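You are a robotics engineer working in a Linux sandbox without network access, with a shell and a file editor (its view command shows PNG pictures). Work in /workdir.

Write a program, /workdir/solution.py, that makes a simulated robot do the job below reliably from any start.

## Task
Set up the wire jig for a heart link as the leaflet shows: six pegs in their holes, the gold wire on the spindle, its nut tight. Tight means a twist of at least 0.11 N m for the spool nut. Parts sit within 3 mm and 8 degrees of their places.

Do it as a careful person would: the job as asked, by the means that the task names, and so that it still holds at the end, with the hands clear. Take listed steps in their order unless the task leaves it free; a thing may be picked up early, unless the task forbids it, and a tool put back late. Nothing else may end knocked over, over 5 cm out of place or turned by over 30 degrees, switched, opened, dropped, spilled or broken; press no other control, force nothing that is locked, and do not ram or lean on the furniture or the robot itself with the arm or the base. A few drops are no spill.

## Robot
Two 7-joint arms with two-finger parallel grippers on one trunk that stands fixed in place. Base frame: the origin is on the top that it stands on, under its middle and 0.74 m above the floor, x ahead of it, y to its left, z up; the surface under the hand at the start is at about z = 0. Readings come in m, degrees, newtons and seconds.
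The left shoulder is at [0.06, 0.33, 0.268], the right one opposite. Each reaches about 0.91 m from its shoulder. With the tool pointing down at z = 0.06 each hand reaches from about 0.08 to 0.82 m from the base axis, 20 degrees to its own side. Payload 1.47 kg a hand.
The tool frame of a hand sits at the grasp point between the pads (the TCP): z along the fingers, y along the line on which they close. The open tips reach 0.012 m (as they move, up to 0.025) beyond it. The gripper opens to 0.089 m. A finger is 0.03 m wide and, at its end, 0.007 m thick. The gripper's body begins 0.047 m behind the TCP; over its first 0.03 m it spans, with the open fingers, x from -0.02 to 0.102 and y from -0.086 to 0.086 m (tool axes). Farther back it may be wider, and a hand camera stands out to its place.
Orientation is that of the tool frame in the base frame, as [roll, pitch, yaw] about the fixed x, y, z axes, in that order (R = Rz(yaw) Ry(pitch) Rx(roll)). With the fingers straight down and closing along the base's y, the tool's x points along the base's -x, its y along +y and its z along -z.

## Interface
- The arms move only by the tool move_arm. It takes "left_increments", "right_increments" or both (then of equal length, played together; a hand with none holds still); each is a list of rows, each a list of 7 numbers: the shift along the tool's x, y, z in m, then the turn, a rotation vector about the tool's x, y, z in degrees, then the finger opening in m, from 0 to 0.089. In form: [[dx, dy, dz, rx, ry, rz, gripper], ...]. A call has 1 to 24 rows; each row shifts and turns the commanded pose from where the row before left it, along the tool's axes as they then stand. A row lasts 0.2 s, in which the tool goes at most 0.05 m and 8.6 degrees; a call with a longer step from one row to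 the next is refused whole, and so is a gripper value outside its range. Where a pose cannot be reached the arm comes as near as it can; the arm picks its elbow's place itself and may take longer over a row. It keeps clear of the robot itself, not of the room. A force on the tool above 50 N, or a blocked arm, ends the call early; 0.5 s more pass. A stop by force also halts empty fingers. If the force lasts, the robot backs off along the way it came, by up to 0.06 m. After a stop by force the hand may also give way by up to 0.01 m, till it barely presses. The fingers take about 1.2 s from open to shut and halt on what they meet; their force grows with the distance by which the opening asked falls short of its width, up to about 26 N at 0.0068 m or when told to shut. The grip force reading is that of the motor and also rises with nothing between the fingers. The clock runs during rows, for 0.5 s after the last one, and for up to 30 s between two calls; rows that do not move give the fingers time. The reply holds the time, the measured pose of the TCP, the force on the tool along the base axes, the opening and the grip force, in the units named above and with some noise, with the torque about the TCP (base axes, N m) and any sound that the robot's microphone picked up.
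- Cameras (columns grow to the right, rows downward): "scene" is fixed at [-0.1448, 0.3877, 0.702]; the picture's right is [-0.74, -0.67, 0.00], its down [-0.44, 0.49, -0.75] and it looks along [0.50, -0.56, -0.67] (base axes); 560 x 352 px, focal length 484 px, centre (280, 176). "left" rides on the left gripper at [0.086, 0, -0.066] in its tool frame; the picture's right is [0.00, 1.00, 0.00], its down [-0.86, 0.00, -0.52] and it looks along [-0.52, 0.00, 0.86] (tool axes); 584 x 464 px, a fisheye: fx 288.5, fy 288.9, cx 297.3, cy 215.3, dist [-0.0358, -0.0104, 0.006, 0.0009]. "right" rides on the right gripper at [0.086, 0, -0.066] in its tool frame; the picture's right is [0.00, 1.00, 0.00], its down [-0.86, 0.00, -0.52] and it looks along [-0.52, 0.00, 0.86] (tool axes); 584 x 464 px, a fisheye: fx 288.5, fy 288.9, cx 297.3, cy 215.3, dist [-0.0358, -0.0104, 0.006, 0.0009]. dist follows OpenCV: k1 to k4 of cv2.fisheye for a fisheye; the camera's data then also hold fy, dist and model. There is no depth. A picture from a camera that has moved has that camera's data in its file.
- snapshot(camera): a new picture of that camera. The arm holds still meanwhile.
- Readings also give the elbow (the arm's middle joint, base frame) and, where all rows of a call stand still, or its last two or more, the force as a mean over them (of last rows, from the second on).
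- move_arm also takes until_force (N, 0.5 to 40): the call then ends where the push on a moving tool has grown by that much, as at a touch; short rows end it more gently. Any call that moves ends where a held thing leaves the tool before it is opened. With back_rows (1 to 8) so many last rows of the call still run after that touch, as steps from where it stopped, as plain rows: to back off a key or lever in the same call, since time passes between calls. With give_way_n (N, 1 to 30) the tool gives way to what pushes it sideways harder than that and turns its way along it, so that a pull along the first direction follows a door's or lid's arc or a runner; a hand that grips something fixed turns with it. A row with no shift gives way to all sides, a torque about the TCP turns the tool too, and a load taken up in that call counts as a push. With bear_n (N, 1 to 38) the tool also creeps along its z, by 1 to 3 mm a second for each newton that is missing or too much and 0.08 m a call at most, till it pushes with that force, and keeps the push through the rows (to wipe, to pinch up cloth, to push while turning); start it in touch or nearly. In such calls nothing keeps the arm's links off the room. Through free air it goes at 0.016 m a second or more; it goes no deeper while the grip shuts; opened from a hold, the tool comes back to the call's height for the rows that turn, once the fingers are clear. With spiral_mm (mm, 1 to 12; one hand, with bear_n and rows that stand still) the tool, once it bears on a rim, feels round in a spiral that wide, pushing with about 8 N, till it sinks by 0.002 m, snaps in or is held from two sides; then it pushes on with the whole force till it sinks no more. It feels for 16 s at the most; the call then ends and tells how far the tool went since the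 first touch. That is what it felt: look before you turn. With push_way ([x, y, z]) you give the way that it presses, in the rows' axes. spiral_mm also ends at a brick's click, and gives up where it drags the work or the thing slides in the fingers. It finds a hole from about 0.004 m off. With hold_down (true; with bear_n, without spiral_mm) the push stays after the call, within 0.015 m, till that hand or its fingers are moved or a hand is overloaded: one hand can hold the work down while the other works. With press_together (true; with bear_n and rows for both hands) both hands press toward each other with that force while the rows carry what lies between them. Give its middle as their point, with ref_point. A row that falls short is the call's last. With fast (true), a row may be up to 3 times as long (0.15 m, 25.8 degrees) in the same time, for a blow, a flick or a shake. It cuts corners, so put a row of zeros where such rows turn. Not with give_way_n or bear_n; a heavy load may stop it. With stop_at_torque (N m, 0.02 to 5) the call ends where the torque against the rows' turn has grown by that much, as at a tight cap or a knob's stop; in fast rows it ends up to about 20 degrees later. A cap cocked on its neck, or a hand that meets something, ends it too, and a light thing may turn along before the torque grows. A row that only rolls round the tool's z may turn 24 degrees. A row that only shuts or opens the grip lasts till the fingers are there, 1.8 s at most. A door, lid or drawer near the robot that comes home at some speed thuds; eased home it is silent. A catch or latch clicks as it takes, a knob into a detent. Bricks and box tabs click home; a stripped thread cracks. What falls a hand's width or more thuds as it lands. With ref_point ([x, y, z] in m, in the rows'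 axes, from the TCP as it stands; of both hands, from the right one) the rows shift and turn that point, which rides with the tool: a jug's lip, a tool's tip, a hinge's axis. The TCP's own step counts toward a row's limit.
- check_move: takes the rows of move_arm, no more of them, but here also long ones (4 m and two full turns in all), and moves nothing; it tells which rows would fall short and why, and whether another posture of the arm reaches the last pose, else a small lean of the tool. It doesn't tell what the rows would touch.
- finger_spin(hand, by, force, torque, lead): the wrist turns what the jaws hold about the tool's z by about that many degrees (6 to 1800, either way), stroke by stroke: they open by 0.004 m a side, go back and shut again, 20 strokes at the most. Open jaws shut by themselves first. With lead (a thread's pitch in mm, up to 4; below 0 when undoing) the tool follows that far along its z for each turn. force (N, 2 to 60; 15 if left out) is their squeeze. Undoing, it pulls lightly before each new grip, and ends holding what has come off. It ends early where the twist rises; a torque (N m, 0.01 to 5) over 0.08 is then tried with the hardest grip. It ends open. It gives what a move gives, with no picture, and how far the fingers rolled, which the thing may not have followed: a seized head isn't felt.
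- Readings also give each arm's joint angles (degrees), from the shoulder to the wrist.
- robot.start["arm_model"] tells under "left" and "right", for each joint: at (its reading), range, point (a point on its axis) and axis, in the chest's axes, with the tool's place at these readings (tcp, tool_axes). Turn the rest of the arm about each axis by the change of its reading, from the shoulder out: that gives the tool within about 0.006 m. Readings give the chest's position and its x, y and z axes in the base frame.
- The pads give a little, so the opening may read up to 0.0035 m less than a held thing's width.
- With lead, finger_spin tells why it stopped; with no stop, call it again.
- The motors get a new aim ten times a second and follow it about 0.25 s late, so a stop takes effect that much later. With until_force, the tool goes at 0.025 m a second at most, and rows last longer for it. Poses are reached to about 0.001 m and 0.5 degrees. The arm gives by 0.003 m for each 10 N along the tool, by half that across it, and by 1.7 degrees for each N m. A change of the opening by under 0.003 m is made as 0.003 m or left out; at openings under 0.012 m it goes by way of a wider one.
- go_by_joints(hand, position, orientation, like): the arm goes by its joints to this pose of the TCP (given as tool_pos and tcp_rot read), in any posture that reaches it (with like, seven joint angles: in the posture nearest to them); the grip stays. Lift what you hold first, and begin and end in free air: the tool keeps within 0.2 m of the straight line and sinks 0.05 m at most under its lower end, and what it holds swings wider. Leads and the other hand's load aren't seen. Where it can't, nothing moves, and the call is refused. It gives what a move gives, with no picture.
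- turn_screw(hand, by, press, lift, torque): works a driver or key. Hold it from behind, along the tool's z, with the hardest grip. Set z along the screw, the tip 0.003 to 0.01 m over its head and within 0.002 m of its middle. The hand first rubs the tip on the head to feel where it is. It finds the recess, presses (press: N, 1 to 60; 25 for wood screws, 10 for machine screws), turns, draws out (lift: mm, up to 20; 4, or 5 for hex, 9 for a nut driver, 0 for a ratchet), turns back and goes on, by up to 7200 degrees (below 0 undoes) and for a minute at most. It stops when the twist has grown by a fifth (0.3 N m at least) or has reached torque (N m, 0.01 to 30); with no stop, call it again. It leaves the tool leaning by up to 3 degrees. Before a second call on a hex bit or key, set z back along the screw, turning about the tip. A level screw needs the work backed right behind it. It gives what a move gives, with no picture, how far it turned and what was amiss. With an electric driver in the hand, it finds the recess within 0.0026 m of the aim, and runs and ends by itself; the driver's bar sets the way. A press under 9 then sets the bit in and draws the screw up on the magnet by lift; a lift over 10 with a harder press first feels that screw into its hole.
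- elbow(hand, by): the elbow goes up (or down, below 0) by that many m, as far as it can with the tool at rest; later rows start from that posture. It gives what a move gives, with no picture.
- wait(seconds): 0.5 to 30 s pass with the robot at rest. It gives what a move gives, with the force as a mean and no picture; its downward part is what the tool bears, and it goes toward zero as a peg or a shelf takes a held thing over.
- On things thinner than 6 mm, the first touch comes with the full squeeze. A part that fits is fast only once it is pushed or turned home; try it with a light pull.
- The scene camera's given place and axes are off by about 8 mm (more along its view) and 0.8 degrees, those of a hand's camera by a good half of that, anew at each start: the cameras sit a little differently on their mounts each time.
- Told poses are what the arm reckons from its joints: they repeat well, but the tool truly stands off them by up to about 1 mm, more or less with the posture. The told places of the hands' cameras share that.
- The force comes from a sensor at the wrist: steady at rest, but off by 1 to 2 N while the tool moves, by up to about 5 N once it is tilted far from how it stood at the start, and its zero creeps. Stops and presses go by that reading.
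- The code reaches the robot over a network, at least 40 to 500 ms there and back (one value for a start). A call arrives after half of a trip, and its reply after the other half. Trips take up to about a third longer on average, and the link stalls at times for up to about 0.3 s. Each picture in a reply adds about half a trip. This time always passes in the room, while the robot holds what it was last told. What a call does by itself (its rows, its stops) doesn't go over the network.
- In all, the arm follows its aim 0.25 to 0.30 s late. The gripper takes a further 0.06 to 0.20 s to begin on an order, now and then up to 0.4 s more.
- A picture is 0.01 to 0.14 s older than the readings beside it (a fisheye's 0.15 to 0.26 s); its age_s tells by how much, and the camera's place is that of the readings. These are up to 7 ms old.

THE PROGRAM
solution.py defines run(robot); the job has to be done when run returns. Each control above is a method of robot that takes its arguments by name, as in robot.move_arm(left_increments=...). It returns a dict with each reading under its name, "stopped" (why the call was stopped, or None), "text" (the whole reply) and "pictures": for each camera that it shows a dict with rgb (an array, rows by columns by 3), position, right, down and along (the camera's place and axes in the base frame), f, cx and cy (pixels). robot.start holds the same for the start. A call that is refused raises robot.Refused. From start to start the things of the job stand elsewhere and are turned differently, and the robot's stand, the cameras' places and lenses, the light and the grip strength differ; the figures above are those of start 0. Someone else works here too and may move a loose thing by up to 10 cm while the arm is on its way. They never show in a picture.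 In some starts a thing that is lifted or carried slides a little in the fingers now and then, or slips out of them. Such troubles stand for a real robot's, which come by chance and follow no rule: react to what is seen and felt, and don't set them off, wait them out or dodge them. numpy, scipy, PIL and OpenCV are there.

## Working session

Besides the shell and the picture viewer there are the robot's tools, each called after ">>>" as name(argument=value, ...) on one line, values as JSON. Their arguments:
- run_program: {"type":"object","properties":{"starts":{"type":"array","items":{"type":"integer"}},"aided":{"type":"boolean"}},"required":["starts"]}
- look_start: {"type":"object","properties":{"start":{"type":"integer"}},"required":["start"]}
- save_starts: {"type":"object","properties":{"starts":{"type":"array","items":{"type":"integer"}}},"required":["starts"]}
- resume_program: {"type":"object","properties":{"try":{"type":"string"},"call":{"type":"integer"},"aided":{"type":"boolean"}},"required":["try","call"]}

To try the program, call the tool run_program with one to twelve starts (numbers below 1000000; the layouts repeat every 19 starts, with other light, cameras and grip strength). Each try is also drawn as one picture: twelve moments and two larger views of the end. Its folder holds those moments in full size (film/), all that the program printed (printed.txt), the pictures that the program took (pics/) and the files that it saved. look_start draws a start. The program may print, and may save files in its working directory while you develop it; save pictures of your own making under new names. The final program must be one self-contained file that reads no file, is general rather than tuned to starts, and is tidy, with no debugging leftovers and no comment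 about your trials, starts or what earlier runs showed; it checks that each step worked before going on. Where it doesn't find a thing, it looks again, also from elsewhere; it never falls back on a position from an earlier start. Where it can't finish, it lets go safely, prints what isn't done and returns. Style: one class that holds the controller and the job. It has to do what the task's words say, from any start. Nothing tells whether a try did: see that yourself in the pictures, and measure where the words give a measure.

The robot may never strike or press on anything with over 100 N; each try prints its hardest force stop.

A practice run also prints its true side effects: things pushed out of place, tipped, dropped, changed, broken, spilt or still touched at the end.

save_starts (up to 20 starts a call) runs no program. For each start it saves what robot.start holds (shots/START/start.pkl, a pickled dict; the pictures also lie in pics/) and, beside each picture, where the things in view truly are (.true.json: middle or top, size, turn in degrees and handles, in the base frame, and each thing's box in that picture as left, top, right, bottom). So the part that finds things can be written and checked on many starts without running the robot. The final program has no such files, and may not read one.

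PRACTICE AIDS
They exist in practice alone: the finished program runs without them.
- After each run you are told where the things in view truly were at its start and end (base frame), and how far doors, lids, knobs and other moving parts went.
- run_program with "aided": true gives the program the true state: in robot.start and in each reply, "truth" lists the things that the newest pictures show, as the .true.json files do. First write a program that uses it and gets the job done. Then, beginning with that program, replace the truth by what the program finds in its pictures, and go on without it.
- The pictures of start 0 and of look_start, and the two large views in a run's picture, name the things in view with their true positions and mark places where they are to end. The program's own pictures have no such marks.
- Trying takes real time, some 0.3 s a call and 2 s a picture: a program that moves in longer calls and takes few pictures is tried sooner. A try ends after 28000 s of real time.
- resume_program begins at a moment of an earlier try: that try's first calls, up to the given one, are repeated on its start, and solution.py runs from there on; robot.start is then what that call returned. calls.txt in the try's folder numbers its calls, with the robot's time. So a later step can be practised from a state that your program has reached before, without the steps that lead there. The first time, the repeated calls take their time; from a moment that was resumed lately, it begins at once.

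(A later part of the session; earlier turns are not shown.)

View /workdir/a.png

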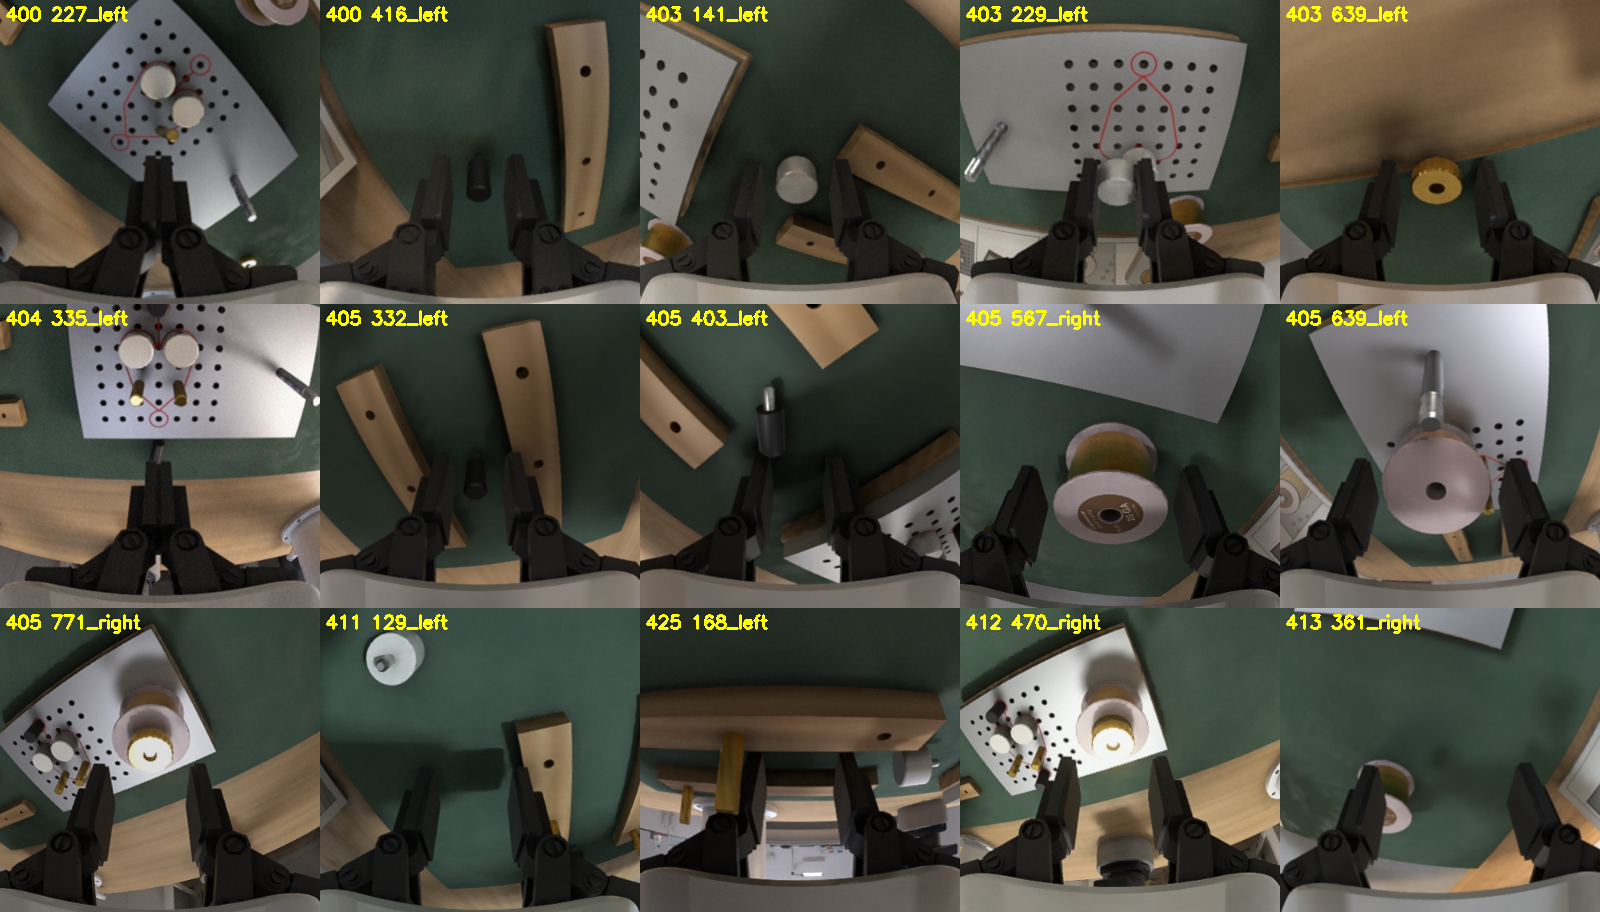

